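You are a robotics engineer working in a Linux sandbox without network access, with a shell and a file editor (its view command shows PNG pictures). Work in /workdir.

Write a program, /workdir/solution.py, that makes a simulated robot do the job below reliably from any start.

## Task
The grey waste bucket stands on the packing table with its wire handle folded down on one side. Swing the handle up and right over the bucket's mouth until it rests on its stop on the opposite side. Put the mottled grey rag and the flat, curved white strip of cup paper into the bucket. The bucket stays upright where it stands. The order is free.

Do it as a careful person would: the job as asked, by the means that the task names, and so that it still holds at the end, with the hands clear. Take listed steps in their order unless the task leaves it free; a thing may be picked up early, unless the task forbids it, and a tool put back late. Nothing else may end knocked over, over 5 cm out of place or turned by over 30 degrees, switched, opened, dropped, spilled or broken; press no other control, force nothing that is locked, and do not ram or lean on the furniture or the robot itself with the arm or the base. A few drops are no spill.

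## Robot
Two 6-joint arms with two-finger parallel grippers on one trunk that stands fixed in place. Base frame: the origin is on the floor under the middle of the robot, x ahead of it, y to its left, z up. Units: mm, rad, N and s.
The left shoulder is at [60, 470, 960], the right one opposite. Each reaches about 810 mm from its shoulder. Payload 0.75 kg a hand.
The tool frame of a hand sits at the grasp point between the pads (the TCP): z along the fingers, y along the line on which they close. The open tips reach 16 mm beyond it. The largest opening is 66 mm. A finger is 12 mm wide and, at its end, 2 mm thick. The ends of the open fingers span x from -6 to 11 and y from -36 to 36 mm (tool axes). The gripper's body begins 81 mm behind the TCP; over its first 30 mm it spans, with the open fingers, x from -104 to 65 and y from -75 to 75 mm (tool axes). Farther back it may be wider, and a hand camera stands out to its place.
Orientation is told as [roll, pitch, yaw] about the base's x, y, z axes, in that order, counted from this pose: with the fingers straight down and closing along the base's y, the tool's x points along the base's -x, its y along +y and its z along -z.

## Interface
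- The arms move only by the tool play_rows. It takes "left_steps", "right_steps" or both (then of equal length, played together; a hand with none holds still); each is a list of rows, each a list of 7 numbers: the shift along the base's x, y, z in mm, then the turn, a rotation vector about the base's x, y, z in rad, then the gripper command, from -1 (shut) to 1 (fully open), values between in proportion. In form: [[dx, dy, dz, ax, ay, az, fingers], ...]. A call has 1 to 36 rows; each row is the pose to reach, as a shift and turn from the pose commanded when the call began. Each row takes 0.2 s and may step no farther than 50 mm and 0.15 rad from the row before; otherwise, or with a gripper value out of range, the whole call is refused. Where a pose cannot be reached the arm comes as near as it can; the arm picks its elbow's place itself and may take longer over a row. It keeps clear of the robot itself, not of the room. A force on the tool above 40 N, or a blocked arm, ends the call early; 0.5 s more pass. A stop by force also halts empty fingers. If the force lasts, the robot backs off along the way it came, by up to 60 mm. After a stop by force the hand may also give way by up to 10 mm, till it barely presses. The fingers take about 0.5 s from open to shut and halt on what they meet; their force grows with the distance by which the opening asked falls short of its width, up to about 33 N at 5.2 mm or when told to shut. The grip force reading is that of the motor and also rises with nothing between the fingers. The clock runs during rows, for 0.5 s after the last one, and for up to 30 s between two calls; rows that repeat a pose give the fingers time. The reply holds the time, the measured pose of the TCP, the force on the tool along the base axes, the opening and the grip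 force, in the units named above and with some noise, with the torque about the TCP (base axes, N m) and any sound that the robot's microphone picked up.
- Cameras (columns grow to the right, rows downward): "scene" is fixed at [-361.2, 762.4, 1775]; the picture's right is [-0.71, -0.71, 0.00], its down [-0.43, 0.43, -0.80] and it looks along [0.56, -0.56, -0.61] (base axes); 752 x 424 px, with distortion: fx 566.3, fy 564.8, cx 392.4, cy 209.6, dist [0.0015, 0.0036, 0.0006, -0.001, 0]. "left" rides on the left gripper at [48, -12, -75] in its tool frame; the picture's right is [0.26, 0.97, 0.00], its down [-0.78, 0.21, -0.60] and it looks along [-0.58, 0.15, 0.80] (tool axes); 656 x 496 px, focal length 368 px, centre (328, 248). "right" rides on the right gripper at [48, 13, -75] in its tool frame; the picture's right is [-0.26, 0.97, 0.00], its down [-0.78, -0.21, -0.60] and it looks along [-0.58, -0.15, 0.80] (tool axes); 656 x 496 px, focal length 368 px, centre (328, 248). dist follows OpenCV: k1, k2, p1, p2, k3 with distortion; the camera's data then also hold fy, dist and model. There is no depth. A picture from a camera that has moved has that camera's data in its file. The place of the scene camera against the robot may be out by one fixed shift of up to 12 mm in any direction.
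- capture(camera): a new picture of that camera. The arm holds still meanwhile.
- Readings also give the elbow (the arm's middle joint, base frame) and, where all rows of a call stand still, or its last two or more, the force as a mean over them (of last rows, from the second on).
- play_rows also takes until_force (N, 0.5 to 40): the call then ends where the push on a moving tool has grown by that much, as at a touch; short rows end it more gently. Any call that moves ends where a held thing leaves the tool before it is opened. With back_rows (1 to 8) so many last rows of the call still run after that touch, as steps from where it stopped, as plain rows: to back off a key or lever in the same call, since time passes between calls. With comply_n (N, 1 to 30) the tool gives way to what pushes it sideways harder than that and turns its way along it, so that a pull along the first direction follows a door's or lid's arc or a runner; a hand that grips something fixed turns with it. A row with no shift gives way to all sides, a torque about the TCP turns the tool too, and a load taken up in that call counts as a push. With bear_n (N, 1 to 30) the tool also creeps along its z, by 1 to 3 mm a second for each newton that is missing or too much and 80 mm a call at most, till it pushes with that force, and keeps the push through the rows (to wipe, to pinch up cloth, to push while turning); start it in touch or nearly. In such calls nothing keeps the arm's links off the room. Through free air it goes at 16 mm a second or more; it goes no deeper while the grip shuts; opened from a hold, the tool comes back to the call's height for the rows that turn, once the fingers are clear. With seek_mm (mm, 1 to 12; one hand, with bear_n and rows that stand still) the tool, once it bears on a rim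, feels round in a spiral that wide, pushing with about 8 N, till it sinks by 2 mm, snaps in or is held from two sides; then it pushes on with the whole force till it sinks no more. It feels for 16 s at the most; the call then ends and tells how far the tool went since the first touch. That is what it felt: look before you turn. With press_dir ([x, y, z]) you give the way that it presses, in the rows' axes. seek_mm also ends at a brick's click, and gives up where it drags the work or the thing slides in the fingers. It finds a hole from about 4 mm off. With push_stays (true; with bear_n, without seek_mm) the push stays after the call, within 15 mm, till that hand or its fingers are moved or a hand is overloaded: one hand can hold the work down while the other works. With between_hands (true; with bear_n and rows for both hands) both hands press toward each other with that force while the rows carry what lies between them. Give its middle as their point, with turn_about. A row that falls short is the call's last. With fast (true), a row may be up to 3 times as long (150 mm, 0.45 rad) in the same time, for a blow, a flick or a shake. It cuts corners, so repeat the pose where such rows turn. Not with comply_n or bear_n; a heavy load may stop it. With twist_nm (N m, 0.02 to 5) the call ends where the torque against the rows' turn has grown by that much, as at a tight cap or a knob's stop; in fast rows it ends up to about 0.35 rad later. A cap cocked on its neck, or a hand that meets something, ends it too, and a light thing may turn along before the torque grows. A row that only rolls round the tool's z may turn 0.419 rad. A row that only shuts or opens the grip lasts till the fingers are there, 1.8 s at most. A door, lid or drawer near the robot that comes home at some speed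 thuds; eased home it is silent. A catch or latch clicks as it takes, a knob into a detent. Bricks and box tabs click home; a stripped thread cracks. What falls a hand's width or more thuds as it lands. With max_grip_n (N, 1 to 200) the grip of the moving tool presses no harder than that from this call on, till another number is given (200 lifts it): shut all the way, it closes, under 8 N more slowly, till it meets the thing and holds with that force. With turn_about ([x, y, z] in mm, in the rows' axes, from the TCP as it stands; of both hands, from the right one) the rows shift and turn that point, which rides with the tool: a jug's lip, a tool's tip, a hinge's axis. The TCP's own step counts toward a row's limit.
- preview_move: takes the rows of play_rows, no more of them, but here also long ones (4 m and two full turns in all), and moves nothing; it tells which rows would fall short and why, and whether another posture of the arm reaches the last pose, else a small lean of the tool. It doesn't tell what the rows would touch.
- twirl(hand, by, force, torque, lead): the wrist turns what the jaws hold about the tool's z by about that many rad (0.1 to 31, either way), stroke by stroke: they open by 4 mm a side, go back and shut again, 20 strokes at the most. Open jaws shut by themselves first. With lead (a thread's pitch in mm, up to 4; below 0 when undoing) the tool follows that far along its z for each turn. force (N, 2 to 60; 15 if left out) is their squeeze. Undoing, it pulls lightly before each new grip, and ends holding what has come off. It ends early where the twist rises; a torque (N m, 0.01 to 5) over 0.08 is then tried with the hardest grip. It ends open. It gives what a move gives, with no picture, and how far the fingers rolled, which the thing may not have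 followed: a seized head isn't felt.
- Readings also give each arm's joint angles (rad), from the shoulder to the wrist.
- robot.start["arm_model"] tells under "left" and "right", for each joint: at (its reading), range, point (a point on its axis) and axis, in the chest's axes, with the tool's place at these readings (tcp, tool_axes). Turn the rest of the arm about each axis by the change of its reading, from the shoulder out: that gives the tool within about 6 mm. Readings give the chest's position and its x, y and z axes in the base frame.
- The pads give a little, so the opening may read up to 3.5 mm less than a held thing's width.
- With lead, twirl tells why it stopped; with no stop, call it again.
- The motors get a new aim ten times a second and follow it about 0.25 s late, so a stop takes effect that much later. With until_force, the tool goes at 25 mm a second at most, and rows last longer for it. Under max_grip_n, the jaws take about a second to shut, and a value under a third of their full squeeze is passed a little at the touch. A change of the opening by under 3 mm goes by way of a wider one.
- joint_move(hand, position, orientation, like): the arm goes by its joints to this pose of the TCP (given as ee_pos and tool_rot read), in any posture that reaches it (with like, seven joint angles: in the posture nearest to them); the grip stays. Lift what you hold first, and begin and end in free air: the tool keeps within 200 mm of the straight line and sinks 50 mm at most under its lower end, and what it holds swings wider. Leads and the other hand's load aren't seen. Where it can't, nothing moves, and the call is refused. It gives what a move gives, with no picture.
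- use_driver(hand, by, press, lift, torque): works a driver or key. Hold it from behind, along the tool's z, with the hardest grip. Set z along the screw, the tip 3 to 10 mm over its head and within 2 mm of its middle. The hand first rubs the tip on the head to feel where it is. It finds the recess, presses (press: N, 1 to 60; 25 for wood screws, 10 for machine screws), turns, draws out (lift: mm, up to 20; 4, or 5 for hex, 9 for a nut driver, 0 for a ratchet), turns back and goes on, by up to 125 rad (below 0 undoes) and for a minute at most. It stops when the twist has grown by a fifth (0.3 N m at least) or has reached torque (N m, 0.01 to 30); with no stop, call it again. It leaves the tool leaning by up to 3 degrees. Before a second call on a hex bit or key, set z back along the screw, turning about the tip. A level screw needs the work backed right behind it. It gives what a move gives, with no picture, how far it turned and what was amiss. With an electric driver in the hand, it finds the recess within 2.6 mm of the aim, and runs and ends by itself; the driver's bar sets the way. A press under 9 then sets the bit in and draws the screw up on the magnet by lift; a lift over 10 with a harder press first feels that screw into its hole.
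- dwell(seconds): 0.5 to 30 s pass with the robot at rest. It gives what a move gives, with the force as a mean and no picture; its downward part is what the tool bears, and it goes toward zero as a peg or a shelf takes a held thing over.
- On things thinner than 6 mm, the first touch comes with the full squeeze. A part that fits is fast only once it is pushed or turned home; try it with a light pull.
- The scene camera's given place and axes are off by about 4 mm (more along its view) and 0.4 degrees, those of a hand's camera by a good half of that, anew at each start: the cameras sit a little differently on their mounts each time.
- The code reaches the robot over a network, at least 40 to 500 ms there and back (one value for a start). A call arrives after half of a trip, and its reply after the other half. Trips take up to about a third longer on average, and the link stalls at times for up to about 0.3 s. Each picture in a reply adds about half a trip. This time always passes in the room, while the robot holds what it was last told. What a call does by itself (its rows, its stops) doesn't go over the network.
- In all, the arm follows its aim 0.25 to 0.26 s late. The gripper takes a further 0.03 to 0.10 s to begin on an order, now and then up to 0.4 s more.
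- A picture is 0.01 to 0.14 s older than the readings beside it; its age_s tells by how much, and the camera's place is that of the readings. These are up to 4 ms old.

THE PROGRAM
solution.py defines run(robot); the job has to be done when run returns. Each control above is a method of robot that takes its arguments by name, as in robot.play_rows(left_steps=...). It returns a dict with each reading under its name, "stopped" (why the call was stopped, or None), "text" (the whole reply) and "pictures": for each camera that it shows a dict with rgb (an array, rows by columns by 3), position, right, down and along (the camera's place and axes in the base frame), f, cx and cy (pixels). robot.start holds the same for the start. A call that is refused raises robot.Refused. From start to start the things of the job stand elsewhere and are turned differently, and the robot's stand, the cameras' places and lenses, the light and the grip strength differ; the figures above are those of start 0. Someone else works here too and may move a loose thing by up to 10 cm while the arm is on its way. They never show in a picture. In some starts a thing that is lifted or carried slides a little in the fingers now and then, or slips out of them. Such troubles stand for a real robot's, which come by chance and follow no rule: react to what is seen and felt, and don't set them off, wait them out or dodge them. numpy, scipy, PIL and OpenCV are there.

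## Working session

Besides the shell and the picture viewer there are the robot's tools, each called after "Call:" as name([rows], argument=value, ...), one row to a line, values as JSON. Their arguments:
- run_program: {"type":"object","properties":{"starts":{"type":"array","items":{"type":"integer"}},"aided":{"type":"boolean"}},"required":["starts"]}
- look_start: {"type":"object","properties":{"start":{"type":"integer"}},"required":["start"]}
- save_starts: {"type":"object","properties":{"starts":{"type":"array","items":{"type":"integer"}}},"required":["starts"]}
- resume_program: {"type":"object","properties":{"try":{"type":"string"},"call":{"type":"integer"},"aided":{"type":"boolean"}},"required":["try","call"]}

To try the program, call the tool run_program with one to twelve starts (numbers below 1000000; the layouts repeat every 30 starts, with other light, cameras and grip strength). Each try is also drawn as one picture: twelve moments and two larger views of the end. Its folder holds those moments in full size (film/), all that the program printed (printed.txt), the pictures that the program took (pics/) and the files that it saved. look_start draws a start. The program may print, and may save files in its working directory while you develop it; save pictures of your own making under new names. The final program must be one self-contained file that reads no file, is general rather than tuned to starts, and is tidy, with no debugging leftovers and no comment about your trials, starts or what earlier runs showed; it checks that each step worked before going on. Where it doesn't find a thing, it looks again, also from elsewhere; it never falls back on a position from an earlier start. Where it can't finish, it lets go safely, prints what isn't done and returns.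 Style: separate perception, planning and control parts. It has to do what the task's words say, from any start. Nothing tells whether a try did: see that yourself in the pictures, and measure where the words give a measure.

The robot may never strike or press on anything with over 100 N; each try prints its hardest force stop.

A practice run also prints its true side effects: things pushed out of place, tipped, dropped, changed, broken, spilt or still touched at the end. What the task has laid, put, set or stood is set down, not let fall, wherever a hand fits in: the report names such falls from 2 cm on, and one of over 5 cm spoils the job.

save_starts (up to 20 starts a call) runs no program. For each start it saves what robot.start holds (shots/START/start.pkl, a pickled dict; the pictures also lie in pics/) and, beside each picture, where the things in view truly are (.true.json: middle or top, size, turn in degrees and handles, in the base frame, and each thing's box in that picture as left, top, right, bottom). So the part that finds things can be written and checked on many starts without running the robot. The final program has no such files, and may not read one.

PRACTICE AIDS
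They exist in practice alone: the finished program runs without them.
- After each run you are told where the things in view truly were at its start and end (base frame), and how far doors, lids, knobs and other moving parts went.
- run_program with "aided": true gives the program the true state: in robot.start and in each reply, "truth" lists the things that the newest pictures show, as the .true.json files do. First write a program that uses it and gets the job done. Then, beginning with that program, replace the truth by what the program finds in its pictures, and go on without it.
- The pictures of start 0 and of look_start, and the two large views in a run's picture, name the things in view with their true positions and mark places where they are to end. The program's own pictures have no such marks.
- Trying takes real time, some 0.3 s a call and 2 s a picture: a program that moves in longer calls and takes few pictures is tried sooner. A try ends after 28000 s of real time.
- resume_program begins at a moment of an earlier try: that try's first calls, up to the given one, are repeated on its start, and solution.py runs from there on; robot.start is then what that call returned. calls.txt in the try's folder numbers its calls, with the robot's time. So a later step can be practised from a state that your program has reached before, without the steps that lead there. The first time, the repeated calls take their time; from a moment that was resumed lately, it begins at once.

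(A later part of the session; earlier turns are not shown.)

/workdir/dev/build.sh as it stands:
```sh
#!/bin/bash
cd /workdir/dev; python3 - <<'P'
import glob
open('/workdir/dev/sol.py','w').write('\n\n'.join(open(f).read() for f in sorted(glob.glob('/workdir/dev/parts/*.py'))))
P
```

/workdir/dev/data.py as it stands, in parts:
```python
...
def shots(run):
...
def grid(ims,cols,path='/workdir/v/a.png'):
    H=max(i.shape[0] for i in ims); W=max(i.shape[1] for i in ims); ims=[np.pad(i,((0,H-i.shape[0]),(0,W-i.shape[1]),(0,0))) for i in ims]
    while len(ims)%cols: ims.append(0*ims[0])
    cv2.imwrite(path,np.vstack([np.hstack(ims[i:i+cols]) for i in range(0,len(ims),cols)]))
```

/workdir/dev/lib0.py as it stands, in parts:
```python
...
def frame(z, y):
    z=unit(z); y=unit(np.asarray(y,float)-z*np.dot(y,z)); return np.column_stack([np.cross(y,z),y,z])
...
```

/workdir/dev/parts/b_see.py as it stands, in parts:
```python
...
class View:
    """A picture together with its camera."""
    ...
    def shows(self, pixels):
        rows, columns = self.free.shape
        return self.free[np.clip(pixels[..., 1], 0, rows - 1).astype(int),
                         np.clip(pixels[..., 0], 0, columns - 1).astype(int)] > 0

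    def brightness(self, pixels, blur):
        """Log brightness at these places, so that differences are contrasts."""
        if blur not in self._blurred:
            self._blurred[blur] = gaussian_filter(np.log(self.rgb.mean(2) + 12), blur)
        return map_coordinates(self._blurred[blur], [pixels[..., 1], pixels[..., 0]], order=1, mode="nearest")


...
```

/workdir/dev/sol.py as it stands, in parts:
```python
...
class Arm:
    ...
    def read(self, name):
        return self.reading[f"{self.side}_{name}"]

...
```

Call:
run_program(starts=[30,35,36,37,39,41,42,43,44,45,46,47], aided=true)

```text
start 30: the program ran to its end; ended at 24 s after 19 calls; force stops 0; side effects: none; picture: runs/008_start30/film.png
truly, at the start (base frame, mm): waste bucket handle middle [373.0, -7.0, 988.0], turned to 93.0 degrees (shut 93.0, open -93.0); cotton rag middle [260.0, -170.0, 753.0], its own corners [[179.0, -119.0, 751.0], [207.0, -257.0, 751.0], [338.0, -218.0, 756.0], [311.0, -84.0, 752.0]], 93% lying open; waste bucket middle [430.0, 113.0, 883.0], turned -25.0 degrees; paper cup blank middle [280.0, 350.0, 750.0], its own corners [[217.0, 385.0, 750.0], [284.0, 278.0, 750.0], [339.0, 288.0, 750.0], [250.0, 430.0, 750.0]], 100% lying open; top cup middle [430.0, -320.0, 876.0], turned -90.0 degrees; counted cup stack middle [430.0, -320.0, 823.0], turned -90.0 degrees; top cup middle [425.0, -230.0, 876.0], turned -23.0 degrees; top cup middle [530.0, -315.0, 876.0], turned 111.0 degrees; cup scale tare button middle [414.0, 465.0, 769.0], slid to -0.0 (shut 0.0, open 2.0); sealer arm middle [585.0, 350.0, 880.0], turned to 24.0 degrees (shut 24.0, open 0.0); sealer timer dial middle [414.0, 364.0, 771.0], turned to 105.0 degrees (shut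 0.0, open 245.0); counted cup stack middle [425.0, -230.0, 823.0], turned -23.0 degrees; counted cup stack middle [530.0, -315.0, 823.0], turned 111.0 degrees; top cup middle [525.0, -220.0, 876.0], turned 178.0 degrees; cup scale middle [500.0, 520.0, 759.0], turned -90.0 degrees; top cup middle [435.0, -140.0, 876.0], turned 44.0 degrees
truly, at the end (base frame, mm): waste bucket handle middle [373.0, -7.0, 988.0], turned to 93.0 degrees (shut 93.0, open -93.0); cotton rag middle [260.0, -170.0, 753.0], its own corners [[179.0, -119.0, 751.0], [207.0, -257.0, 751.0], [338.0, -218.0, 756.0], [311.0, -84.0, 752.0]], 93% lying open; waste bucket middle [430.0, 113.0, 883.0], turned -25.0 degrees; paper cup blank middle [280.0, 350.0, 750.0], its own corners [[217.0, 385.0, 750.0], [284.0, 278.0, 750.0], [339.0, 288.0, 750.0], [250.0, 430.0, 750.0]], 100% lying open; top cup middle [430.0, -320.0, 876.0], turned -90.0 degrees; counted cup stack middle [430.0, -320.0, 823.0], turned -90.0 degrees; top cup middle [425.0, -230.0, 876.0], turned -23.0 degrees; top cup middle [530.0, -315.0, 876.0], turned 111.0 degrees; cup scale tare button middle [414.0, 465.0, 769.0], slid to -0.0 (shut 0.0, open 2.0); counted cup stack middle [425.0, -230.0, 823.0], turned -23.0 degrees; sealer arm middle [585.0, 350.0, 880.0], turned to 24.0 degrees (shut 24.0, open 0.0); sealer timer dial middle [414.0, 364.0, 771.0], turned to 105.0 degrees (shut 0.0, open 245.0); counted cup stack middle [530.0, -315.0, 823.0], turned 111.0 degrees; top cup middle [525.0, -220.0, 876.0], turned 178.0 degrees; top cup middle [435.0, -140.0, 876.0], turned 44.0 degrees; cup scale middle [500.0, 520.0, 759.0], turned -90.0 degrees
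truly, parts that move: waste bucket handle turns from 93 (shut) to -93 (open) degrees: 93 at the start, 93 to 93 on the way, 93 at the end; cup scale tare button slides from 0 (shut) to 2 (open) mm: -0 at the start, -0 to -0 on the way, -0 at the end; sealer arm turns from 24 (shut) to 0 (open) degrees: 24 at the start, 24 to 24 on the way, 24 at the end; sealer timer dial turns from 0 (shut) to 245 (open) degrees: 105 at the start, 105 to 105 on the way, 105 at the end

start 35: the program ran to its end; ended at 20 s after 20 calls; force stops 0; side effects: none; picture: runs/008_start35/film.png
truly, at the start (base frame, mm): waste bucket handle middle [448.0, -92.0, 988.0], turned to 93.0 degrees (shut 93.0, open -93.0); cotton rag middle [310.0, -220.0, 753.0], its own corners [[229.0, -169.0, 751.0], [257.0, -307.0, 751.0], [388.0, -268.0, 756.0], [361.0, -134.0, 752.0]], 93% lying open; waste bucket middle [447.0, 41.0, 883.0], turned 1.0 degrees; paper cup blank middle [330.0, 300.0, 750.0], its own corners [[267.0, 335.0, 750.0], [334.0, 228.0, 750.0], [389.0, 238.0, 750.0], [300.0, 380.0, 750.0]], 100% lying open; top cup middle [480.0, -370.0, 876.0], turned -90.0 degrees; top cup middle [475.0, -280.0, 876.0], turned -23.0 degrees; counted cup stack middle [480.0, -370.0, 823.0], turned -90.0 degrees; top cup middle [580.0, -365.0, 876.0], turned 111.0 degrees; counted cup stack middle [475.0, -280.0, 823.0], turned -23.0 degrees; cup scale tare button middle [464.0, 415.0, 769.0], slid to -0.0 (shut 0.0, open 2.0); top cup middle [485.0, -190.0, 876.0], turned 44.0 degrees; top cup middle [575.0, -270.0, 876.0], turned 178.0 degrees; counted cup stack middle [580.0, -365.0, 823.0], turned 111.0 degrees; sealer timer dial middle [464.0, 314.0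, 771.0], turned to 105.0 degrees (shut 0.0, open 245.0)
truly, at the end (base frame, mm): waste bucket handle middle [448.0, -92.0, 988.0], turned to 93.0 degrees (shut 93.0, open -93.0); cotton rag middle [310.0, -220.0, 753.0], its own corners [[229.0, -169.0, 751.0], [257.0, -307.0, 751.0], [388.0, -268.0, 756.0], [361.0, -134.0, 752.0]], 93% lying open; waste bucket middle [447.0, 41.0, 883.0], turned 1.0 degrees; paper cup blank middle [330.0, 300.0, 750.0], its own corners [[267.0, 335.0, 750.0], [334.0, 228.0, 750.0], [389.0, 238.0, 750.0], [300.0, 380.0, 750.0]], 100% lying open; top cup middle [480.0, -370.0, 876.0], turned -90.0 degrees; top cup middle [475.0, -280.0, 876.0], turned -23.0 degrees; counted cup stack middle [480.0, -370.0, 823.0], turned -90.0 degrees; top cup middle [580.0, -365.0, 876.0], turned 111.0 degrees; counted cup stack middle [475.0, -280.0, 823.0], turned -23.0 degrees; cup scale tare button middle [464.0, 415.0, 769.0], slid to -0.0 (shut 0.0, open 2.0); top cup middle [485.0, -190.0, 876.0], turned 44.0 degrees; top cup middle [575.0, -270.0, 876.0], turned 178.0 degrees; counted cup stack middle [580.0, -365.0, 823.0], turned 111.0 degrees; sealer timer dial middle [464.0, 314.0, 771.0], turned to 105.0 degrees (shut 0.0, open 245.0)
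truly, parts that move: waste bucket handle turns from 93 (shut) to -93 (open) degrees: 93 at the start, 93 to 93 on the way, 93 at the end; cup scale tare button slides from 0 (shut) to 2 (open) mm: -0 at the start, -0 to -0 on the way, -0 at the end; sealer timer dial turns from 0 (shut) to 245 (open) degrees: 105 at the start, 105 to 105 on the way, 105 at the end; sealer arm turns from 24 (shut) to 0 (open) degrees: 24 at the start, 24 to 24 on the way, 24 at the end

start 36: the program ran to its end; ended at 23 s after 20 calls; force stops 0; side effects: none; picture: runs/008_start36/film.png
truly, at the start (base frame, mm): waste bucket handle middle [379.0, -109.0, 988.0], turned to 93.0 degrees (shut 93.0, open -93.0); cotton rag middle [260.0, -220.0, 753.0], its own corners [[179.0, -169.0, 751.0], [207.0, -307.0, 751.0], [338.0, -268.0, 756.0], [311.0, -134.0, 752.0]], 93% lying open; waste bucket middle [383.0, 24.0, 883.0], turned -1.0 degrees; paper cup blank middle [280.0, 300.0, 750.0], its own corners [[217.0, 335.0, 750.0], [284.0, 228.0, 750.0], [339.0, 238.0, 750.0], [250.0, 380.0, 750.0]], 100% lying open; top cup middle [430.0, -370.0, 876.0], turned -90.0 degrees; top cup middle [425.0, -280.0, 876.0], turned -23.0 degrees; counted cup stack middle [430.0, -370.0, 823.0], turned -90.0 degrees; top cup middle [530.0, -365.0, 876.0], turned 111.0 degrees; counted cup stack middle [425.0, -280.0, 823.0], turned -23.0 degrees; cup scale tare button middle [414.0, 415.0, 769.0], slid to -0.0 (shut 0.0, open 2.0); top cup middle [525.0, -270.0, 876.0], turned 178.0 degrees; counted cup stack middle [530.0, -365.0, 823.0], turned 111.0 degrees; top cup middle [435.0, -190.0, 876.0], turned 44.0 degrees; sealer timer dial middle [414.0, 314.0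, 771.0], turned to 105.0 degrees (shut 0.0, open 245.0); sealer arm middle [585.0, 300.0, 880.0], turned to 24.0 degrees (shut 24.0, open 0.0); cup scale middle [500.0, 470.0, 759.0], turned -90.0 degrees
truly, at the end (base frame, mm): waste bucket handle middle [379.0, -109.0, 988.0], turned to 93.0 degrees (shut 93.0, open -93.0); cotton rag middle [260.0, -220.0, 753.0], its own corners [[179.0, -169.0, 751.0], [207.0, -307.0, 751.0], [338.0, -268.0, 756.0], [311.0, -134.0, 752.0]], 93% lying open; waste bucket middle [383.0, 24.0, 883.0], turned -1.0 degrees; paper cup blank middle [280.0, 300.0, 750.0], its own corners [[217.0, 335.0, 750.0], [284.0, 228.0, 750.0], [339.0, 238.0, 750.0], [250.0, 380.0, 750.0]], 100% lying open; top cup middle [430.0, -370.0, 876.0], turned -90.0 degrees; top cup middle [425.0, -280.0, 876.0], turned -23.0 degrees; counted cup stack middle [430.0, -370.0, 823.0], turned -90.0 degrees; top cup middle [530.0, -365.0, 876.0], turned 111.0 degrees; counted cup stack middle [425.0, -280.0, 823.0], turned -23.0 degrees; top cup middle [525.0, -270.0, 876.0], turned 178.0 degrees; counted cup stack middle [530.0, -365.0, 823.0], turned 111.0 degrees; top cup middle [435.0, -190.0, 876.0], turned 44.0 degrees; sealer timer dial middle [414.0, 314.0, 771.0], turned to 105.0 degrees (shut 0.0, open 245.0); sealer arm middle [585.0, 300.0, 880.0], turned to 24.0 degrees (shut 24.0, open 0.0); cup scale middle [500.0, 470.0, 759.0], turned -90.0 degrees; top cup middle [635.0, -355.0, 876.0], turned -115.0 degrees
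truly, parts that move: waste bucket handle turns from 93 (shut) to -93 (open) degrees: 93 at the start, 93 to 93 on the way, 93 at the end; cup scale tare button slides from 0 (shut) to 2 (open) mm: -0 at the start, -0 to -0 on the way, -0 at the end; sealer timer dial turns from 0 (shut) to 245 (open) degrees: 105 at the start, 105 to 105 on the way, 105 at the end; sealer arm turns from 24 (shut) to 0 (open) degrees: 24 at the start, 24 to 24 on the way, 24 at the end

start 37: the program ran to its end; ended at 28 s after 19 calls; force stops 0; side effects: none; picture: runs/008_start37/film.png
truly, at the start (base frame, mm): waste bucket handle middle [565.0, 36.0, 989.0], turned to 93.0 degrees (shut 93.0, open -93.0); cotton rag middle [260.0, -220.0, 753.0], its own corners [[179.0, -169.0, 751.0], [207.0, -307.0, 751.0], [338.0, -268.0, 756.0], [311.0, -134.0, 752.0]], 93% lying open; waste bucket middle [434.0, 54.0, 883.0], turned 82.0 degrees; paper cup blank middle [280.0, 300.0, 750.0], its own corners [[217.0, 335.0, 750.0], [284.0, 228.0, 750.0], [339.0, 238.0, 750.0], [250.0, 380.0, 750.0]], 100% lying open; top cup middle [430.0, -370.0, 876.0], turned -90.0 degrees; top cup middle [425.0, -280.0, 876.0], turned -23.0 degrees; counted cup stack middle [430.0, -370.0, 823.0], turned -90.0 degrees; top cup middle [530.0, -365.0, 876.0], turned 111.0 degrees; counted cup stack middle [425.0, -280.0, 823.0], turned -23.0 degrees; top cup middle [525.0, -270.0, 876.0], turned 178.0 degrees; cup scale tare button middle [414.0, 415.0, 769.0], slid to -0.0 (shut 0.0, open 2.0); counted cup stack middle [530.0, -365.0, 823.0], turned 111.0 degrees; top cup middle [435.0, -190.0, 876.0], turned 44.0 degrees; sealer timer dial middle [414.0, 314.0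, 771.0], turned to 105.0 degrees (shut 0.0, open 245.0); sealer arm middle [585.0, 300.0, 880.0], turned to 24.0 degrees (shut 24.0, open 0.0); cup scale middle [500.0, 470.0, 759.0], turned -90.0 degrees
truly, at the end (base frame, mm): waste bucket handle middle [565.0, 36.0, 989.0], turned to 93.0 degrees (shut 93.0, open -93.0); cotton rag middle [260.0, -220.0, 753.0], its own corners [[179.0, -169.0, 751.0], [207.0, -307.0, 751.0], [338.0, -268.0, 756.0], [311.0, -134.0, 752.0]], 93% lying open; waste bucket middle [434.0, 54.0, 883.0], turned 82.0 degrees; paper cup blank middle [280.0, 300.0, 750.0], its own corners [[217.0, 335.0, 750.0], [284.0, 228.0, 750.0], [339.0, 238.0, 750.0], [250.0, 380.0, 750.0]], 100% lying open; top cup middle [430.0, -370.0, 876.0], turned -90.0 degrees; top cup middle [425.0, -280.0, 876.0], turned -23.0 degrees; counted cup stack middle [430.0, -370.0, 823.0], turned -90.0 degrees; top cup middle [530.0, -365.0, 876.0], turned 111.0 degrees; counted cup stack middle [425.0, -280.0, 823.0], turned -23.0 degrees; top cup middle [525.0, -270.0, 876.0], turned 178.0 degrees; counted cup stack middle [530.0, -365.0, 823.0], turned 111.0 degrees; top cup middle [435.0, -190.0, 876.0], turned 44.0 degrees; sealer timer dial middle [414.0, 314.0, 771.0], turned to 105.0 degrees (shut 0.0, open 245.0); sealer arm middle [585.0, 300.0, 880.0], turned to 24.0 degrees (shut 24.0, open 0.0); counted cup stack middle [525.0, -270.0, 823.0], turned 178.0 degrees; top cup middle [635.0, -355.0, 876.0], turned -115.0 degrees
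truly, parts that move: waste bucket handle turns from 93 (shut) to -93 (open) degrees: 93 at the start, 93 to 93 on the way, 93 at the end; cup scale tare button slides from 0 (shut) to 2 (open) mm: -0 at the start, -0 to -0 on the way, -0 at the end; sealer timer dial turns from 0 (shut) to 245 (open) degrees: 105 at the start, 105 to 105 on the way, 105 at the end; sealer arm turns from 24 (shut) to 0 (open) degrees: 24 at the start, 24 to 24 on the way, 24 at the end

start 39: the program ran to its end; ended at 19 s after 19 calls; force stops 0; side effects: none; picture: runs/008_start39/film.png
truly, at the start (base frame, mm): waste bucket handle middle [579.0, 44.0, 988.0], turned to 93.0 degrees (shut 93.0, open -93.0); cotton rag middle [260.0, -220.0, 753.0], its own corners [[179.0, -169.0, 751.0], [207.0, -307.0, 751.0], [338.0, -268.0, 756.0], [311.0, -134.0, 752.0]], 93% lying open; waste bucket middle [448.0, 64.0, 883.0], turned 81.0 degrees; paper cup blank middle [280.0, 300.0, 750.0], its own corners [[217.0, 335.0, 750.0], [284.0, 228.0, 750.0], [339.0, 238.0, 750.0], [250.0, 380.0, 750.0]], 100% lying open; top cup middle [430.0, -370.0, 876.0], turned -90.0 degrees; top cup middle [425.0, -280.0, 876.0], turned -23.0 degrees; counted cup stack middle [430.0, -370.0, 823.0], turned -90.0 degrees; top cup middle [530.0, -365.0, 876.0], turned 111.0 degrees; counted cup stack middle [425.0, -280.0, 823.0], turned -23.0 degrees; top cup middle [525.0, -270.0, 876.0], turned 178.0 degrees; cup scale tare button middle [414.0, 415.0, 769.0], slid to -0.0 (shut 0.0, open 2.0); counted cup stack middle [530.0, -365.0, 823.0], turned 111.0 degrees; top cup middle [435.0, -190.0, 876.0], turned 44.0 degrees; sealer timer dial middle [414.0, 314.0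, 771.0], turned to 105.0 degrees (shut 0.0, open 245.0); sealer arm middle [585.0, 300.0, 880.0], turned to 24.0 degrees (shut 24.0, open 0.0); cup scale middle [500.0, 470.0, 759.0], turned -90.0 degrees
truly, at the end (base frame, mm): waste bucket handle middle [579.0, 44.0, 988.0], turned to 93.0 degrees (shut 93.0, open -93.0); cotton rag middle [260.0, -220.0, 753.0], its own corners [[179.0, -169.0, 751.0], [207.0, -307.0, 751.0], [338.0, -268.0, 756.0], [311.0, -134.0, 752.0]], 93% lying open; waste bucket middle [448.0, 64.0, 883.0], turned 81.0 degrees; paper cup blank middle [280.0, 300.0, 750.0], its own corners [[217.0, 335.0, 750.0], [284.0, 228.0, 750.0], [339.0, 238.0, 750.0], [250.0, 380.0, 750.0]], 100% lying open; top cup middle [430.0, -370.0, 876.0], turned -90.0 degrees; top cup middle [425.0, -280.0, 876.0], turned -23.0 degrees; counted cup stack middle [430.0, -370.0, 823.0], turned -90.0 degrees; top cup middle [530.0, -365.0, 876.0], turned 111.0 degrees; counted cup stack middle [425.0, -280.0, 823.0], turned -23.0 degrees; top cup middle [525.0, -270.0, 876.0], turned 178.0 degrees; counted cup stack middle [530.0, -365.0, 823.0], turned 111.0 degrees; top cup middle [435.0, -190.0, 876.0], turned 44.0 degrees; sealer timer dial middle [414.0, 314.0, 771.0], turned to 105.0 degrees (shut 0.0, open 245.0); sealer arm middle [585.0, 300.0, 880.0], turned to 24.0 degrees (shut 24.0, open 0.0); counted cup stack middle [525.0, -270.0, 823.0], turned 178.0 degrees; top cup middle [635.0, -355.0, 876.0], turned -115.0 degrees
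truly, parts that move: waste bucket handle turns from 93 (shut) to -93 (open) degrees: 93 at the start, 93 to 93 on the way, 93 at the end; cup scale tare button slides from 0 (shut) to 2 (open) mm: -0 at the start, -0 to -0 on the way, -0 at the end; sealer timer dial turns from 0 (shut) to 245 (open) degrees: 105 at the start, 105 to 105 on the way, 105 at the end; sealer arm turns from 24 (shut) to 0 (open) degrees: 24 at the start, 24 to 24 on the way, 24 at the end

start 41: the program ran to its end; ended at 24 s after 19 calls; force stops 0; side effects: none; picture: runs/008_start41/film.png
truly, at the start (base frame, mm): waste bucket handle middle [588.0, 72.0, 988.0], turned to 93.0 degrees (shut 93.0, open -93.0); cotton rag middle [260.0, -220.0, 753.0], its own corners [[179.0, -169.0, 751.0], [207.0, -307.0, 751.0], [338.0, -268.0, 756.0], [311.0, -134.0, 752.0]], 93% lying open; waste bucket middle [456.0, 88.0, 883.0], turned 83.0 degrees; paper cup blank middle [280.0, 300.0, 750.0], its own corners [[217.0, 335.0, 750.0], [284.0, 228.0, 750.0], [339.0, 238.0, 750.0], [250.0, 380.0, 750.0]], 100% lying open; top cup middle [430.0, -370.0, 876.0], turned -90.0 degrees; top cup middle [425.0, -280.0, 876.0], turned -23.0 degrees; counted cup stack middle [430.0, -370.0, 823.0], turned -90.0 degrees; top cup middle [530.0, -365.0, 876.0], turned 111.0 degrees; counted cup stack middle [425.0, -280.0, 823.0], turned -23.0 degrees; top cup middle [525.0, -270.0, 876.0], turned 178.0 degrees; cup scale tare button middle [414.0, 415.0, 769.0], slid to -0.0 (shut 0.0, open 2.0); counted cup stack middle [530.0, -365.0, 823.0], turned 111.0 degrees; top cup middle [435.0, -190.0, 876.0], turned 44.0 degrees; sealer timer dial middle [414.0, 314.0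, 771.0], turned to 105.0 degrees (shut 0.0, open 245.0); sealer arm middle [585.0, 300.0, 880.0], turned to 24.0 degrees (shut 24.0, open 0.0); counted cup stack middle [525.0, -270.0, 823.0], turned 178.0 degrees
truly, at the end (base frame, mm): waste bucket handle middle [588.0, 72.0, 988.0], turned to 93.0 degrees (shut 93.0, open -93.0); cotton rag middle [260.0, -220.0, 753.0], its own corners [[179.0, -169.0, 751.0], [207.0, -307.0, 751.0], [338.0, -268.0, 756.0], [311.0, -134.0, 752.0]], 93% lying open; waste bucket middle [456.0, 88.0, 883.0], turned 83.0 degrees; paper cup blank middle [280.0, 300.0, 750.0], its own corners [[217.0, 335.0, 750.0], [284.0, 228.0, 750.0], [339.0, 238.0, 750.0], [250.0, 380.0, 750.0]], 100% lying open; top cup middle [430.0, -370.0, 876.0], turned -90.0 degrees; top cup middle [425.0, -280.0, 876.0], turned -23.0 degrees; counted cup stack middle [430.0, -370.0, 823.0], turned -90.0 degrees; top cup middle [530.0, -365.0, 876.0], turned 111.0 degrees; counted cup stack middle [425.0, -280.0, 823.0], turned -23.0 degrees; top cup middle [525.0, -270.0, 876.0], turned 178.0 degrees; counted cup stack middle [530.0, -365.0, 823.0], turned 111.0 degrees; cup scale tare button middle [414.0, 415.0, 769.0], slid to -0.0 (shut 0.0, open 2.0); top cup middle [435.0, -190.0, 876.0], turned 44.0 degrees; sealer timer dial middle [414.0, 314.0, 771.0], turned to 105.0 degrees (shut 0.0, open 245.0); sealer arm middle [585.0, 300.0, 880.0], turned to 24.0 degrees (shut 24.0, open 0.0); counted cup stack middle [525.0, -270.0, 823.0], turned 178.0 degrees
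truly, parts that move: waste bucket handle turns from 93 (shut) to -93 (open) degrees: 93 at the start, 93 to 93 on the way, 93 at the end; cup scale tare button slides from 0 (shut) to 2 (open) mm: -0 at the start, -0 to -0 on the way, -0 at the end; sealer timer dial turns from 0 (shut) to 245 (open) degrees: 105 at the start, 105 to 105 on the way, 105 at the end; sealer arm turns from 24 (shut) to 0 (open) degrees: 24 at the start, 24 to 24 on the way, 24 at the end

start 42: the program ran to its end; ended at 18 s after 18 calls; force stops 0; side effects: none; picture: runs/008_start42/film.png
truly, at the start (base frame, mm): waste bucket handle middle [337.0, 61.0, 988.0], turned to 93.0 degrees (shut 93.0, open -93.0); cotton rag middle [260.0, -170.0, 753.0], its own corners [[179.0, -119.0, 751.0], [207.0, -257.0, 751.0], [338.0, -218.0, 756.0], [311.0, -84.0, 752.0]], 93% lying open; waste bucket middle [466.0, 91.0, 883.0], turned -77.0 degrees; paper cup blank middle [280.0, 350.0, 750.0], its own corners [[217.0, 385.0, 750.0], [284.0, 278.0, 750.0], [339.0, 288.0, 750.0], [250.0, 430.0, 750.0]], 100% lying open; top cup middle [430.0, -320.0, 876.0], turned -90.0 degrees; counted cup stack middle [430.0, -320.0, 823.0], turned -90.0 degrees; top cup middle [425.0, -230.0, 876.0], turned -23.0 degrees; top cup middle [530.0, -315.0, 876.0], turned 111.0 degrees; cup scale tare button middle [414.0, 465.0, 769.0], slid to -0.0 (shut 0.0, open 2.0); sealer arm middle [585.0, 350.0, 880.0], turned to 24.0 degrees (shut 24.0, open 0.0); sealer timer dial middle [414.0, 364.0, 771.0], turned to 105.0 degrees (shut 0.0, open 245.0); counted cup stack middle [425.0, -230.0, 823.0], turned -23.0 degrees; counted cup stack middle [530.0, -315.0, 823.0],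 turned 111.0 degrees; top cup middle [525.0, -220.0, 876.0], turned 178.0 degrees; cup scale middle [500.0, 520.0, 759.0], turned -90.0 degrees
truly, at the end (base frame, mm): waste bucket handle middle [337.0, 61.0, 988.0], turned to 93.0 degrees (shut 93.0, open -93.0); cotton rag middle [260.0, -170.0, 753.0], its own corners [[179.0, -119.0, 751.0], [207.0, -257.0, 751.0], [338.0, -218.0, 756.0], [311.0, -84.0, 752.0]], 93% lying open; waste bucket middle [466.0, 91.0, 883.0], turned -77.0 degrees; paper cup blank middle [280.0, 350.0, 750.0], its own corners [[217.0, 385.0, 750.0], [284.0, 278.0, 750.0], [339.0, 288.0, 750.0], [250.0, 430.0, 750.0]], 100% lying open; top cup middle [430.0, -320.0, 876.0], turned -90.0 degrees; counted cup stack middle [430.0, -320.0, 823.0], turned -90.0 degrees; top cup middle [425.0, -230.0, 876.0], turned -23.0 degrees; top cup middle [530.0, -315.0, 876.0], turned 111.0 degrees; cup scale tare button middle [414.0, 465.0, 769.0], slid to -0.0 (shut 0.0, open 2.0); counted cup stack middle [425.0, -230.0, 823.0], turned -23.0 degrees; sealer arm middle [585.0, 350.0, 880.0], turned to 24.0 degrees (shut 24.0, open 0.0); sealer timer dial middle [414.0, 364.0, 771.0], turned to 105.0 degrees (shut 0.0, open 245.0); counted cup stack middle [530.0, -315.0, 823.0], turned 111.0 degrees; top cup middle [525.0, -220.0, 876.0], turned 178.0 degrees; top cup middle [435.0, -140.0, 876.0], turned 44.0 degrees; cup scale middle [500.0, 520.0, 759.0], turned -90.0 degrees
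truly, parts that move: waste bucket handle turns from 93 (shut) to -93 (open) degrees: 93 at the start, 93 to 93 on the way, 93 at the end; cup scale tare button slides from 0 (shut) to 2 (open) mm: -0 at the start, -0 to -0 on the way, -0 at the end; sealer arm turns from 24 (shut) to 0 (open) degrees: 24 at the start, 24 to 24 on the way, 24 at the end; sealer timer dial turns from 0 (shut) to 245 (open) degrees: 105 at the start, 105 to 105 on the way, 105 at the end

start 43: the program ran to its end; ended at 21 s after 20 calls; force stops 0; side effects: none; picture: runs/008_start43/film.png
truly, at the start (base frame, mm): waste bucket handle middle [302.0, -65.0, 988.0], turned to 93.0 degrees (shut 93.0, open -93.0); cotton rag middle [260.0, -220.0, 753.0], its own corners [[179.0, -169.0, 751.0], [207.0, -307.0, 751.0], [338.0, -268.0, 756.0], [311.0, -134.0, 752.0]], 93% lying open; waste bucket middle [355.0, 57.0, 883.0], turned -24.0 degrees; paper cup blank middle [280.0, 300.0, 750.0], its own corners [[217.0, 335.0, 750.0], [284.0, 228.0, 750.0], [339.0, 238.0, 750.0], [250.0, 380.0, 750.0]], 100% lying open; top cup middle [430.0, -370.0, 876.0], turned -90.0 degrees; top cup middle [425.0, -280.0, 876.0], turned -23.0 degrees; counted cup stack middle [430.0, -370.0, 823.0], turned -90.0 degrees; top cup middle [530.0, -365.0, 876.0], turned 111.0 degrees; counted cup stack middle [425.0, -280.0, 823.0], turned -23.0 degrees; top cup middle [525.0, -270.0, 876.0], turned 178.0 degrees; cup scale tare button middle [414.0, 415.0, 769.0], slid to -0.0 (shut 0.0, open 2.0); counted cup stack middle [530.0, -365.0, 823.0], turned 111.0 degrees; top cup middle [435.0, -190.0, 876.0], turned 44.0 degrees; sealer arm middle [585.0, 300.0, 880.0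], turned to 24.0 degrees (shut 24.0, open 0.0); sealer timer dial middle [414.0, 314.0, 771.0], turned to 105.0 degrees (shut 0.0, open 245.0); counted cup stack middle [525.0, -270.0, 823.0], turned 178.0 degrees
truly, at the end (base frame, mm): waste bucket handle middle [302.0, -65.0, 988.0], turned to 93.0 degrees (shut 93.0, open -93.0); cotton rag middle [260.0, -220.0, 753.0], its own corners [[179.0, -169.0, 751.0], [207.0, -307.0, 751.0], [338.0, -268.0, 756.0], [311.0, -134.0, 752.0]], 93% lying open; waste bucket middle [355.0, 57.0, 883.0], turned -24.0 degrees; paper cup blank middle [280.0, 300.0, 750.0], its own corners [[217.0, 335.0, 750.0], [284.0, 228.0, 750.0], [339.0, 238.0, 750.0], [250.0, 380.0, 750.0]], 100% lying open; top cup middle [430.0, -370.0, 876.0], turned -90.0 degrees; top cup middle [425.0, -280.0, 876.0], turned -23.0 degrees; counted cup stack middle [430.0, -370.0, 823.0], turned -90.0 degrees; top cup middle [530.0, -365.0, 876.0], turned 111.0 degrees; counted cup stack middle [425.0, -280.0, 823.0], turned -23.0 degrees; top cup middle [525.0, -270.0, 876.0], turned 178.0 degrees; counted cup stack middle [530.0, -365.0, 823.0], turned 111.0 degrees; top cup middle [435.0, -190.0, 876.0], turned 44.0 degrees; cup scale tare button middle [414.0, 415.0, 769.0], slid to -0.0 (shut 0.0, open 2.0); sealer timer dial middle [414.0, 314.0, 771.0], turned to 105.0 degrees (shut 0.0, open 245.0); sealer arm middle [585.0, 300.0, 880.0], turned to 24.0 degrees (shut 24.0, open 0.0); counted cup stack middle [525.0, -270.0, 823.0], turned 178.0 degrees
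truly, parts that move: waste bucket handle turns from 93 (shut) to -93 (open) degrees: 93 at the start, 93 to 93 on the way, 93 at the end; cup scale tare button slides from 0 (shut) to 2 (open) mm: -0 at the start, -0 to -0 on the way, -0 at the end; sealer arm turns from 24 (shut) to 0 (open) degrees: 24 at the start, 24 to 24 on the way, 24 at the end; sealer timer dial turns from 0 (shut) to 245 (open) degrees: 105 at the start, 105 to 105 on the way, 105 at the end

start 44: the program ran to its end; ended at 19 s after 19 calls; force stops 0; side effects: none; picture: runs/008_start44/film.png
truly, at the start (base frame, mm): waste bucket handle middle [484.0, -108.0, 988.0], turned to 93.0 degrees (shut 93.0, open -93.0); cotton rag middle [310.0, -270.0, 753.0], its own corners [[229.0, -219.0, 751.0], [257.0, -357.0, 751.0], [388.0, -318.0, 756.0], [361.0, -184.0, 752.0]], 93% lying open; waste bucket middle [484.0, 25.0, 883.0], turned 0.0 degrees; paper cup blank middle [330.0, 250.0, 750.0], its own corners [[267.0, 285.0, 750.0], [334.0, 178.0, 750.0], [389.0, 188.0, 750.0], [300.0, 330.0, 750.0]], 100% lying open; top cup middle [480.0, -420.0, 876.0], turned -90.0 degrees; top cup middle [475.0, -330.0, 876.0], turned -23.0 degrees; counted cup stack middle [480.0, -420.0, 823.0], turned -90.0 degrees; counted cup stack middle [475.0, -330.0, 823.0], turned -23.0 degrees; top cup middle [580.0, -415.0, 876.0], turned 111.0 degrees; top cup middle [575.0, -320.0, 876.0], turned 178.0 degrees; counted cup stack middle [580.0, -415.0, 823.0], turned 111.0 degrees; cup scale tare button middle [464.0, 365.0, 769.0], slid to -0.0 (shut 0.0, open 2.0); counted cup stack middle [485.0, -240.0, 823.0], turned 44.0 degrees
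truly, at the end (base frame, mm): waste bucket handle middle [484.0, -108.0, 988.0], turned to 93.0 degrees (shut 93.0, open -93.0); cotton rag middle [310.0, -270.0, 753.0], its own corners [[229.0, -219.0, 751.0], [257.0, -357.0, 751.0], [388.0, -318.0, 756.0], [361.0, -184.0, 752.0]], 93% lying open; waste bucket middle [484.0, 25.0, 883.0], turned 0.0 degrees; paper cup blank middle [330.0, 250.0, 750.0], its own corners [[267.0, 285.0, 750.0], [334.0, 178.0, 750.0], [389.0, 188.0, 750.0], [300.0, 330.0, 750.0]], 100% lying open; top cup middle [480.0, -420.0, 876.0], turned -90.0 degrees; top cup middle [475.0, -330.0, 876.0], turned -23.0 degrees; counted cup stack middle [480.0, -420.0, 823.0], turned -90.0 degrees; counted cup stack middle [475.0, -330.0, 823.0], turned -23.0 degrees; top cup middle [580.0, -415.0, 876.0], turned 111.0 degrees; top cup middle [485.0, -240.0, 876.0], turned 44.0 degrees; top cup middle [575.0, -320.0, 876.0], turned 178.0 degrees; counted cup stack middle [580.0, -415.0, 823.0], turned 111.0 degrees; counted cup stack middle [485.0, -240.0, 823.0], turned 44.0 degrees; counted cup stack middle [575.0, -320.0, 823.0], turned 178.0 degrees
truly, parts that move: waste bucket handle turns from 93 (shut) to -93 (open) degrees: 93 at the start, 93 to 93 on the way, 93 at the end; cup scale tare button slides from 0 (shut) to 2 (open) mm: -0 at the start, -0 to -0 on the way, -0 at the end; sealer arm turns from 24 (shut) to 0 (open) degrees: 24 at the start, 24 to 24 on the way, 24 at the end; sealer timer dial turns from 0 (shut) to 245 (open) degrees: 105 at the start, 105 to 105 on the way, 105 at the end

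start 45: the program ran to its end; ended at 21 s after 18 calls; force stops 0; side effects: none; picture: runs/008_start45/film.png
truly, at the start (base frame, mm): waste bucket handle middle [494.0, -53.0, 988.0], turned to 93.0 degrees (shut 93.0, open -93.0); cotton rag middle [310.0, -170.0, 753.0], its own corners [[229.0, -119.0, 751.0], [257.0, -257.0, 751.0], [388.0, -218.0, 756.0], [361.0, -84.0, 752.0]], 93% lying open; waste bucket middle [498.0, 80.0, 883.0], turned -2.0 degrees; paper cup blank middle [330.0, 350.0, 750.0], its own corners [[267.0, 385.0, 750.0], [334.0, 278.0, 750.0], [389.0, 288.0, 750.0], [300.0, 430.0, 750.0]], 100% lying open; counted cup stack middle [480.0, -320.0, 823.0], turned -90.0 degrees; cup scale tare button middle [464.0, 465.0, 769.0], slid to -0.0 (shut 0.0, open 2.0); top cup middle [580.0, -315.0, 876.0], turned 111.0 degrees; sealer timer dial middle [464.0, 364.0, 771.0], turned to 105.0 degrees (shut 0.0, open 245.0)
truly, at the end (base frame, mm): waste bucket handle middle [494.0, -53.0, 988.0], turned to 93.0 degrees (shut 93.0, open -93.0); cotton rag middle [310.0, -170.0, 753.0], its own corners [[229.0, -119.0, 751.0], [257.0, -257.0, 751.0], [388.0, -218.0, 756.0], [361.0, -84.0, 752.0]], 93% lying open; waste bucket middle [498.0, 80.0, 883.0], turned -2.0 degrees; paper cup blank middle [330.0, 350.0, 750.0], its own corners [[267.0, 385.0, 750.0], [334.0, 278.0, 750.0], [389.0, 288.0, 750.0], [300.0, 430.0, 750.0]], 100% lying open; counted cup stack middle [480.0, -320.0, 823.0], turned -90.0 degrees; top cup middle [580.0, -315.0, 876.0], turned 111.0 degrees; sealer timer dial middle [464.0, 364.0, 771.0], turned to 105.0 degrees (shut 0.0, open 245.0); sealer arm middle [635.0, 350.0, 880.0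], turned to 24.0 degrees (shut 24.0, open 0.0); counted cup stack middle [580.0, -315.0, 823.0], turned 111.0 degrees
truly, parts that move: waste bucket handle turns from 93 (shut) to -93 (open) degrees: 93 at the start, 93 to 93 on the way, 93 at the end; cup scale tare button slides from 0 (shut) to 2 (open) mm: -0 at the start, -0 to -0 on the way, -0 at the end; sealer timer dial turns from 0 (shut) to 245 (open) degrees: 105 at the start, 105 to 105 on the way, 105 at the end; sealer arm turns from 24 (shut) to 0 (open) degrees: 24 at the start, 24 to 24 on the way, 24 at the end

start 46: the program ran to its end; ended at 21 s after 20 calls; force stops 0; side effects: none; picture: runs/008_start46/film.png
truly, at the start (base frame, mm): waste bucket handle middle [473.0, -138.0, 988.0], turned to 93.0 degrees (shut 93.0, open -93.0); cotton rag middle [310.0, -270.0, 753.0], its own corners [[229.0, -219.0, 751.0], [257.0, -357.0, 751.0], [388.0, -318.0, 756.0], [361.0, -184.0, 752.0]], 93% lying open; waste bucket middle [462.0, -6.0, 883.0], turned 5.0 degrees; paper cup blank middle [330.0, 250.0, 750.0], its own corners [[267.0, 285.0, 750.0], [334.0, 178.0, 750.0], [389.0, 188.0, 750.0], [300.0, 330.0, 750.0]], 100% lying open; top cup middle [480.0, -420.0, 876.0], turned -90.0 degrees; top cup middle [475.0, -330.0, 876.0], turned -23.0 degrees; counted cup stack middle [480.0, -420.0, 823.0], turned -90.0 degrees; counted cup stack middle [475.0, -330.0, 823.0], turned -23.0 degrees; top cup middle [580.0, -415.0, 876.0], turned 111.0 degrees; top cup middle [485.0, -240.0, 876.0], turned 44.0 degrees; top cup middle [575.0, -320.0, 876.0], turned 178.0 degrees; counted cup stack middle [580.0, -415.0, 823.0], turned 111.0 degrees; cup scale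 tare button middle [464.0, 365.0, 769.0], slid to -0.0 (shut 0.0, open 2.0); counted cup stack middle [485.0, -240.0, 823.0], turned 44.0 degrees
truly, at the end (base frame, mm): waste bucket handle middle [473.0, -138.0, 988.0], turned to 93.0 degrees (shut 93.0, open -93.0); cotton rag middle [310.0, -270.0, 753.0], its own corners [[229.0, -219.0, 751.0], [257.0, -357.0, 751.0], [388.0, -318.0, 756.0], [361.0, -184.0, 752.0]], 93% lying open; waste bucket middle [462.0, -6.0, 883.0], turned 5.0 degrees; paper cup blank middle [330.0, 250.0, 750.0], its own corners [[267.0, 285.0, 750.0], [334.0, 178.0, 750.0], [389.0, 188.0, 750.0], [300.0, 330.0, 750.0]], 100% lying open; top cup middle [480.0, -420.0, 876.0], turned -90.0 degrees; top cup middle [475.0, -330.0, 876.0], turned -23.0 degrees; counted cup stack middle [480.0, -420.0, 823.0], turned -90.0 degrees; counted cup stack middle [475.0, -330.0, 823.0], turned -23.0 degrees; top cup middle [580.0, -415.0, 876.0], turned 111.0 degrees; top cup middle [485.0, -240.0, 876.0], turned 44.0 degrees; top cup middle [575.0, -320.0, 876.0], turned 178.0 degrees; counted cup stack middle [580.0, -415.0, 823.0], turned 111.0 degrees; cup scale tare button middle [464.0, 365.0, 769.0], slid to -0.0 (shut 0.0, open 2.0); counted cup stack middle [485.0, -240.0, 823.0], turned 44.0 degrees; counted cup stack middle [575.0, -320.0, 823.0], turned 178.0 degrees
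truly, parts that move: waste bucket handle turns from 93 (shut) to -93 (open) degrees: 93 at the start, 93 to 93 on the way, 93 at the end; cup scale tare button slides from 0 (shut) to 2 (open) mm: -0 at the start, -0 to -0 on the way, -0 at the end; sealer arm turns from 24 (shut) to 0 (open) degrees: 24 at the start, 24 to 24 on the way, 24 at the end; sealer timer dial turns from 0 (shut) to 245 (open) degrees: 105 at the start, 105 to 105 on the way, 105 at the end

start 47: the program ran to its end; ended at 24 s after 19 calls; force stops 0; side effects: none; picture: runs/008_start47/film.png
truly, at the start (base frame, mm): waste bucket handle middle [440.0, 6.0, 988.0], turned to 93.0 degrees (shut 93.0, open -93.0); cotton rag middle [260.0, -170.0, 753.0], its own corners [[179.0, -119.0, 751.0], [207.0, -257.0, 751.0], [338.0, -218.0, 756.0], [311.0, -84.0, 752.0]], 93% lying open; waste bucket middle [442.0, 139.0, 883.0], turned -1.0 degrees; paper cup blank middle [280.0, 350.0, 750.0], its own corners [[217.0, 385.0, 750.0], [284.0, 278.0, 750.0], [339.0, 288.0, 750.0], [250.0, 430.0, 750.0]], 100% lying open; top cup middle [430.0, -320.0, 876.0], turned -90.0 degrees; counted cup stack middle [430.0, -320.0, 823.0], turned -90.0 degrees; top cup middle [425.0, -230.0, 876.0], turned -23.0 degrees; top cup middle [530.0, -315.0, 876.0], turned 111.0 degrees; cup scale tare button middle [414.0, 465.0, 769.0], slid to -0.0 (shut 0.0, open 2.0); sealer arm middle [585.0, 350.0, 880.0], turned to 24.0 degrees (shut 24.0, open 0.0); sealer timer dial middle [414.0, 364.0, 771.0], turned to 105.0 degrees (shut 0.0, open 245.0); counted cup stack middle [425.0, -230.0, 823.0], turned -23.0 degrees; counted cup stack middle [530.0, -315.0, 823.0],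 turned 111.0 degrees; top cup middle [525.0, -220.0, 876.0], turned 178.0 degrees; cup scale middle [500.0, 520.0, 759.0], turned -90.0 degrees
truly, at the end (base frame, mm): waste bucket handle middle [440.0, 6.0, 988.0], turned to 93.0 degrees (shut 93.0, open -93.0); cotton rag middle [260.0, -170.0, 753.0], its own corners [[179.0, -119.0, 751.0], [207.0, -257.0, 751.0], [338.0, -218.0, 756.0], [311.0, -84.0, 752.0]], 93% lying open; waste bucket middle [442.0, 139.0, 883.0], turned -1.0 degrees; paper cup blank middle [280.0, 350.0, 750.0], its own corners [[217.0, 385.0, 750.0], [284.0, 278.0, 750.0], [339.0, 288.0, 750.0], [250.0, 430.0, 750.0]], 100% lying open; top cup middle [430.0, -320.0, 876.0], turned -90.0 degrees; counted cup stack middle [430.0, -320.0, 823.0], turned -90.0 degrees; top cup middle [425.0, -230.0, 876.0], turned -23.0 degrees; top cup middle [530.0, -315.0, 876.0], turned 111.0 degrees; cup scale tare button middle [414.0, 465.0, 769.0], slid to -0.0 (shut 0.0, open 2.0); counted cup stack middle [425.0, -230.0, 823.0], turned -23.0 degrees; sealer arm middle [585.0, 350.0, 880.0], turned to 24.0 degrees (shut 24.0, open 0.0); sealer timer dial middle [414.0, 364.0, 771.0], turned to 105.0 degrees (shut 0.0, open 245.0); counted cup stack middle [530.0, -315.0, 823.0], turned 111.0 degrees; top cup middle [525.0, -220.0, 876.0], turned 178.0 degrees; top cup middle [435.0, -140.0, 876.0], turned 44.0 degrees; cup scale middle [500.0, 520.0, 759.0], turned -90.0 degrees
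truly, parts that move: waste bucket handle turns from 93 (shut) to -93 (open) degrees: 93 at the start, 93 to 93 on the way, 93 at the end; cup scale tare button slides from 0 (shut) to 2 (open) mm: -0 at the start, -0 to -0 on the way, -0 at the end; sealer arm turns from 24 (shut) to 0 (open) degrees: 24 at the start, 24 to 24 on the way, 24 at the end; sealer timer dial turns from 0 (shut) to 245 (open) degrees: 105 at the start, 105 to 105 on the way, 105 at the end
```

```bash
cd /workdir/dev; python3 - <<'P'
b=open('parts/b_see.py').read()
b=b.replace('''    def brightness(self, pixels, blur):''','''    def colours(self, points):
        """The log colours at these points, and whether the picture shows them."""
        local = self.frame.local(points)
        pixels = self.pixels(local).astype(np.float32)
        shown = self.shows(pixels) & (local[..., 2] > 1)
        return np.log(cv2.remap(self.rgb, pixels, None, cv2.INTER_LINEAR) + 12), shown

    def brightness(self, pixels, blur):''')
open('parts/b_see.py','w').write(b)
P
./build.sh; cat > t8.py <<'P'
from data import *
runs=sorted(r.split('/')[-1] for r in glob.glob('/workdir/runs/008*')); ims=[]
for run in runs:
    for d in shots(run):
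        if d['tag']!='survey': continue
        v=View(d['pic'],d['side']); sg=1 if d['side']=='left' else -1
        G=np.stack(np.meshgrid(np.arange(600,100,-2.),sg*240+np.arange(290,-290,-2.),[750.],indexing='ij'),-1)[:,:,0]
        c,sh=v.colours(G); im=((np.exp(c)-12)*sh[...,None]).astype(np.uint8)[...,::-1].copy(); cv2.putText(im,run[-2:],(4,16),0,.5,(0,255,255)); ims.append(im)
grid(ims,6)
P
python3 t8.py
```

```text
(no output)
```

View /workdir/v/a.png

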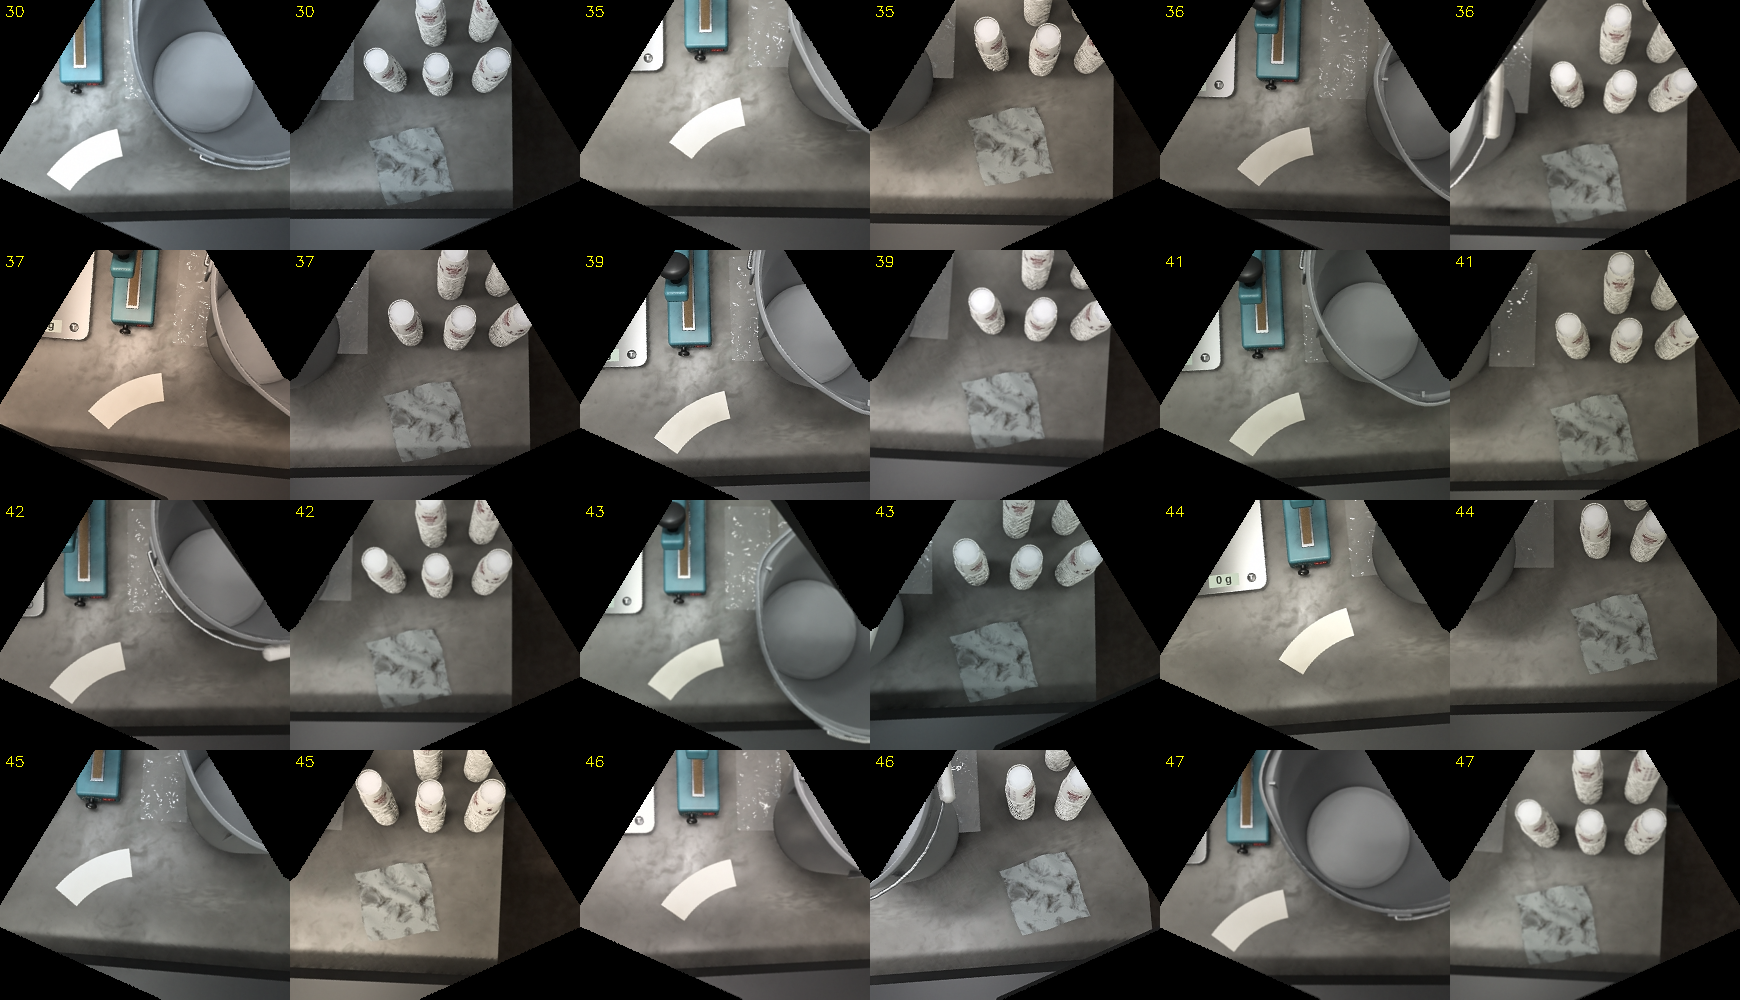

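```bash
cd /workdir/dev; cat > t9.py <<'P'
from data import *
from scipy.ndimage import binary_erosion
np.set_printoptions(precision=3)
runs=sorted(r.split('/')[-1] for r in glob.glob('/workdir/runs/008*')); ims=[]
for run in runs:
    for d in shots(run):
        if d['tag'] not in('survey','near') or d['side']!='right': continue
        v=View(d['pic'],d['side']); sg=-1
        G=np.stack(np.meshgrid(np.arange(600,100,-2.),sg*240+np.arange(290,-290,-2.),[750.],indexing='ij'),-1)[:,:,0]
        c,sh=v.colours(G); cs=gaussian_filter(c,(1.5,1.5,0)); ch=(cs[...,1]+cs[...,2])/2-cs[...,0]; med=np.median(ch[sh]); L=c.mean(2)
        tex=np.sqrt(gaussian_filter((gaussian_filter(L,1.2)-gaussian_filter(L,4))**2,5))
        ct=np.array(d['truth']['cotton rag']['centre']); r=np.linalg.norm(G[...,:2]-ct[:2],axis=-1); m=(r<35)&sh; o=(r>115)&(r<135)&sh&(G[...,0]>210)
        if d['tag']=='survey': print(run[-2:],'chroma',np.percentile(ch[m]-med,[5,50,95]),'around',np.percentile(ch[o]-med,[5,50,95]),'tex %.3f %.3f'%(np.median(tex[m]),np.median(tex[o])),'L %.2f'%(np.median(L[m])-np.median(L[o])))
        im=(np.clip(.4+3*(ch-med),0,1)*255*sh).astype(np.uint8); ims.append(cv2.cvtColor(im,cv2.COLOR_GRAY2BGR))
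grid(ims,6)
P
python3 t9.py
```

```text
30 chroma [0.03  0.052 0.057] around [-0.012  0.003  0.017] tex 0.068 0.016 L 0.28
35 chroma [0.031 0.06  0.065] around [-0.012 -0.007  0.013] tex 0.071 0.015 L 0.27
36 chroma [0.042 0.057 0.062] around [-0.018 -0.01   0.017] tex 0.053 0.017 L 0.28
37 chroma [0.028 0.058 0.063] around [-0.015 -0.006  0.02 ] tex 0.069 0.017 L 0.29
39 chroma [0.031 0.055 0.06 ] around [-0.018  0.001  0.021] tex 0.066 0.017 L 0.19
41 chroma [0.037 0.058 0.063] around [-0.016 -0.004  0.019] tex 0.054 0.021 L 0.31
42 chroma [0.032 0.057 0.063] around [-0.011  0.002  0.017] tex 0.064 0.016 L 0.25
43 chroma [0.028 0.05  0.055] around [-0.022 -0.003  0.022] tex 0.069 0.021 L 0.32
44 chroma [0.025 0.056 0.06 ] around [-0.019 -0.008  0.014] tex 0.068 0.016 L 0.28
45 chroma [0.034 0.059 0.065] around [-0.013 -0.003  0.024] tex 0.068 0.013 L 0.28
46 chroma [0.028 0.049 0.054] around [-0.026 -0.017  0.008] tex 0.068 0.020 L 0.34
47 chroma [0.032 0.058 0.064] around [-0.013  0.007  0.022] tex 0.060 0.016 L 0.14
```

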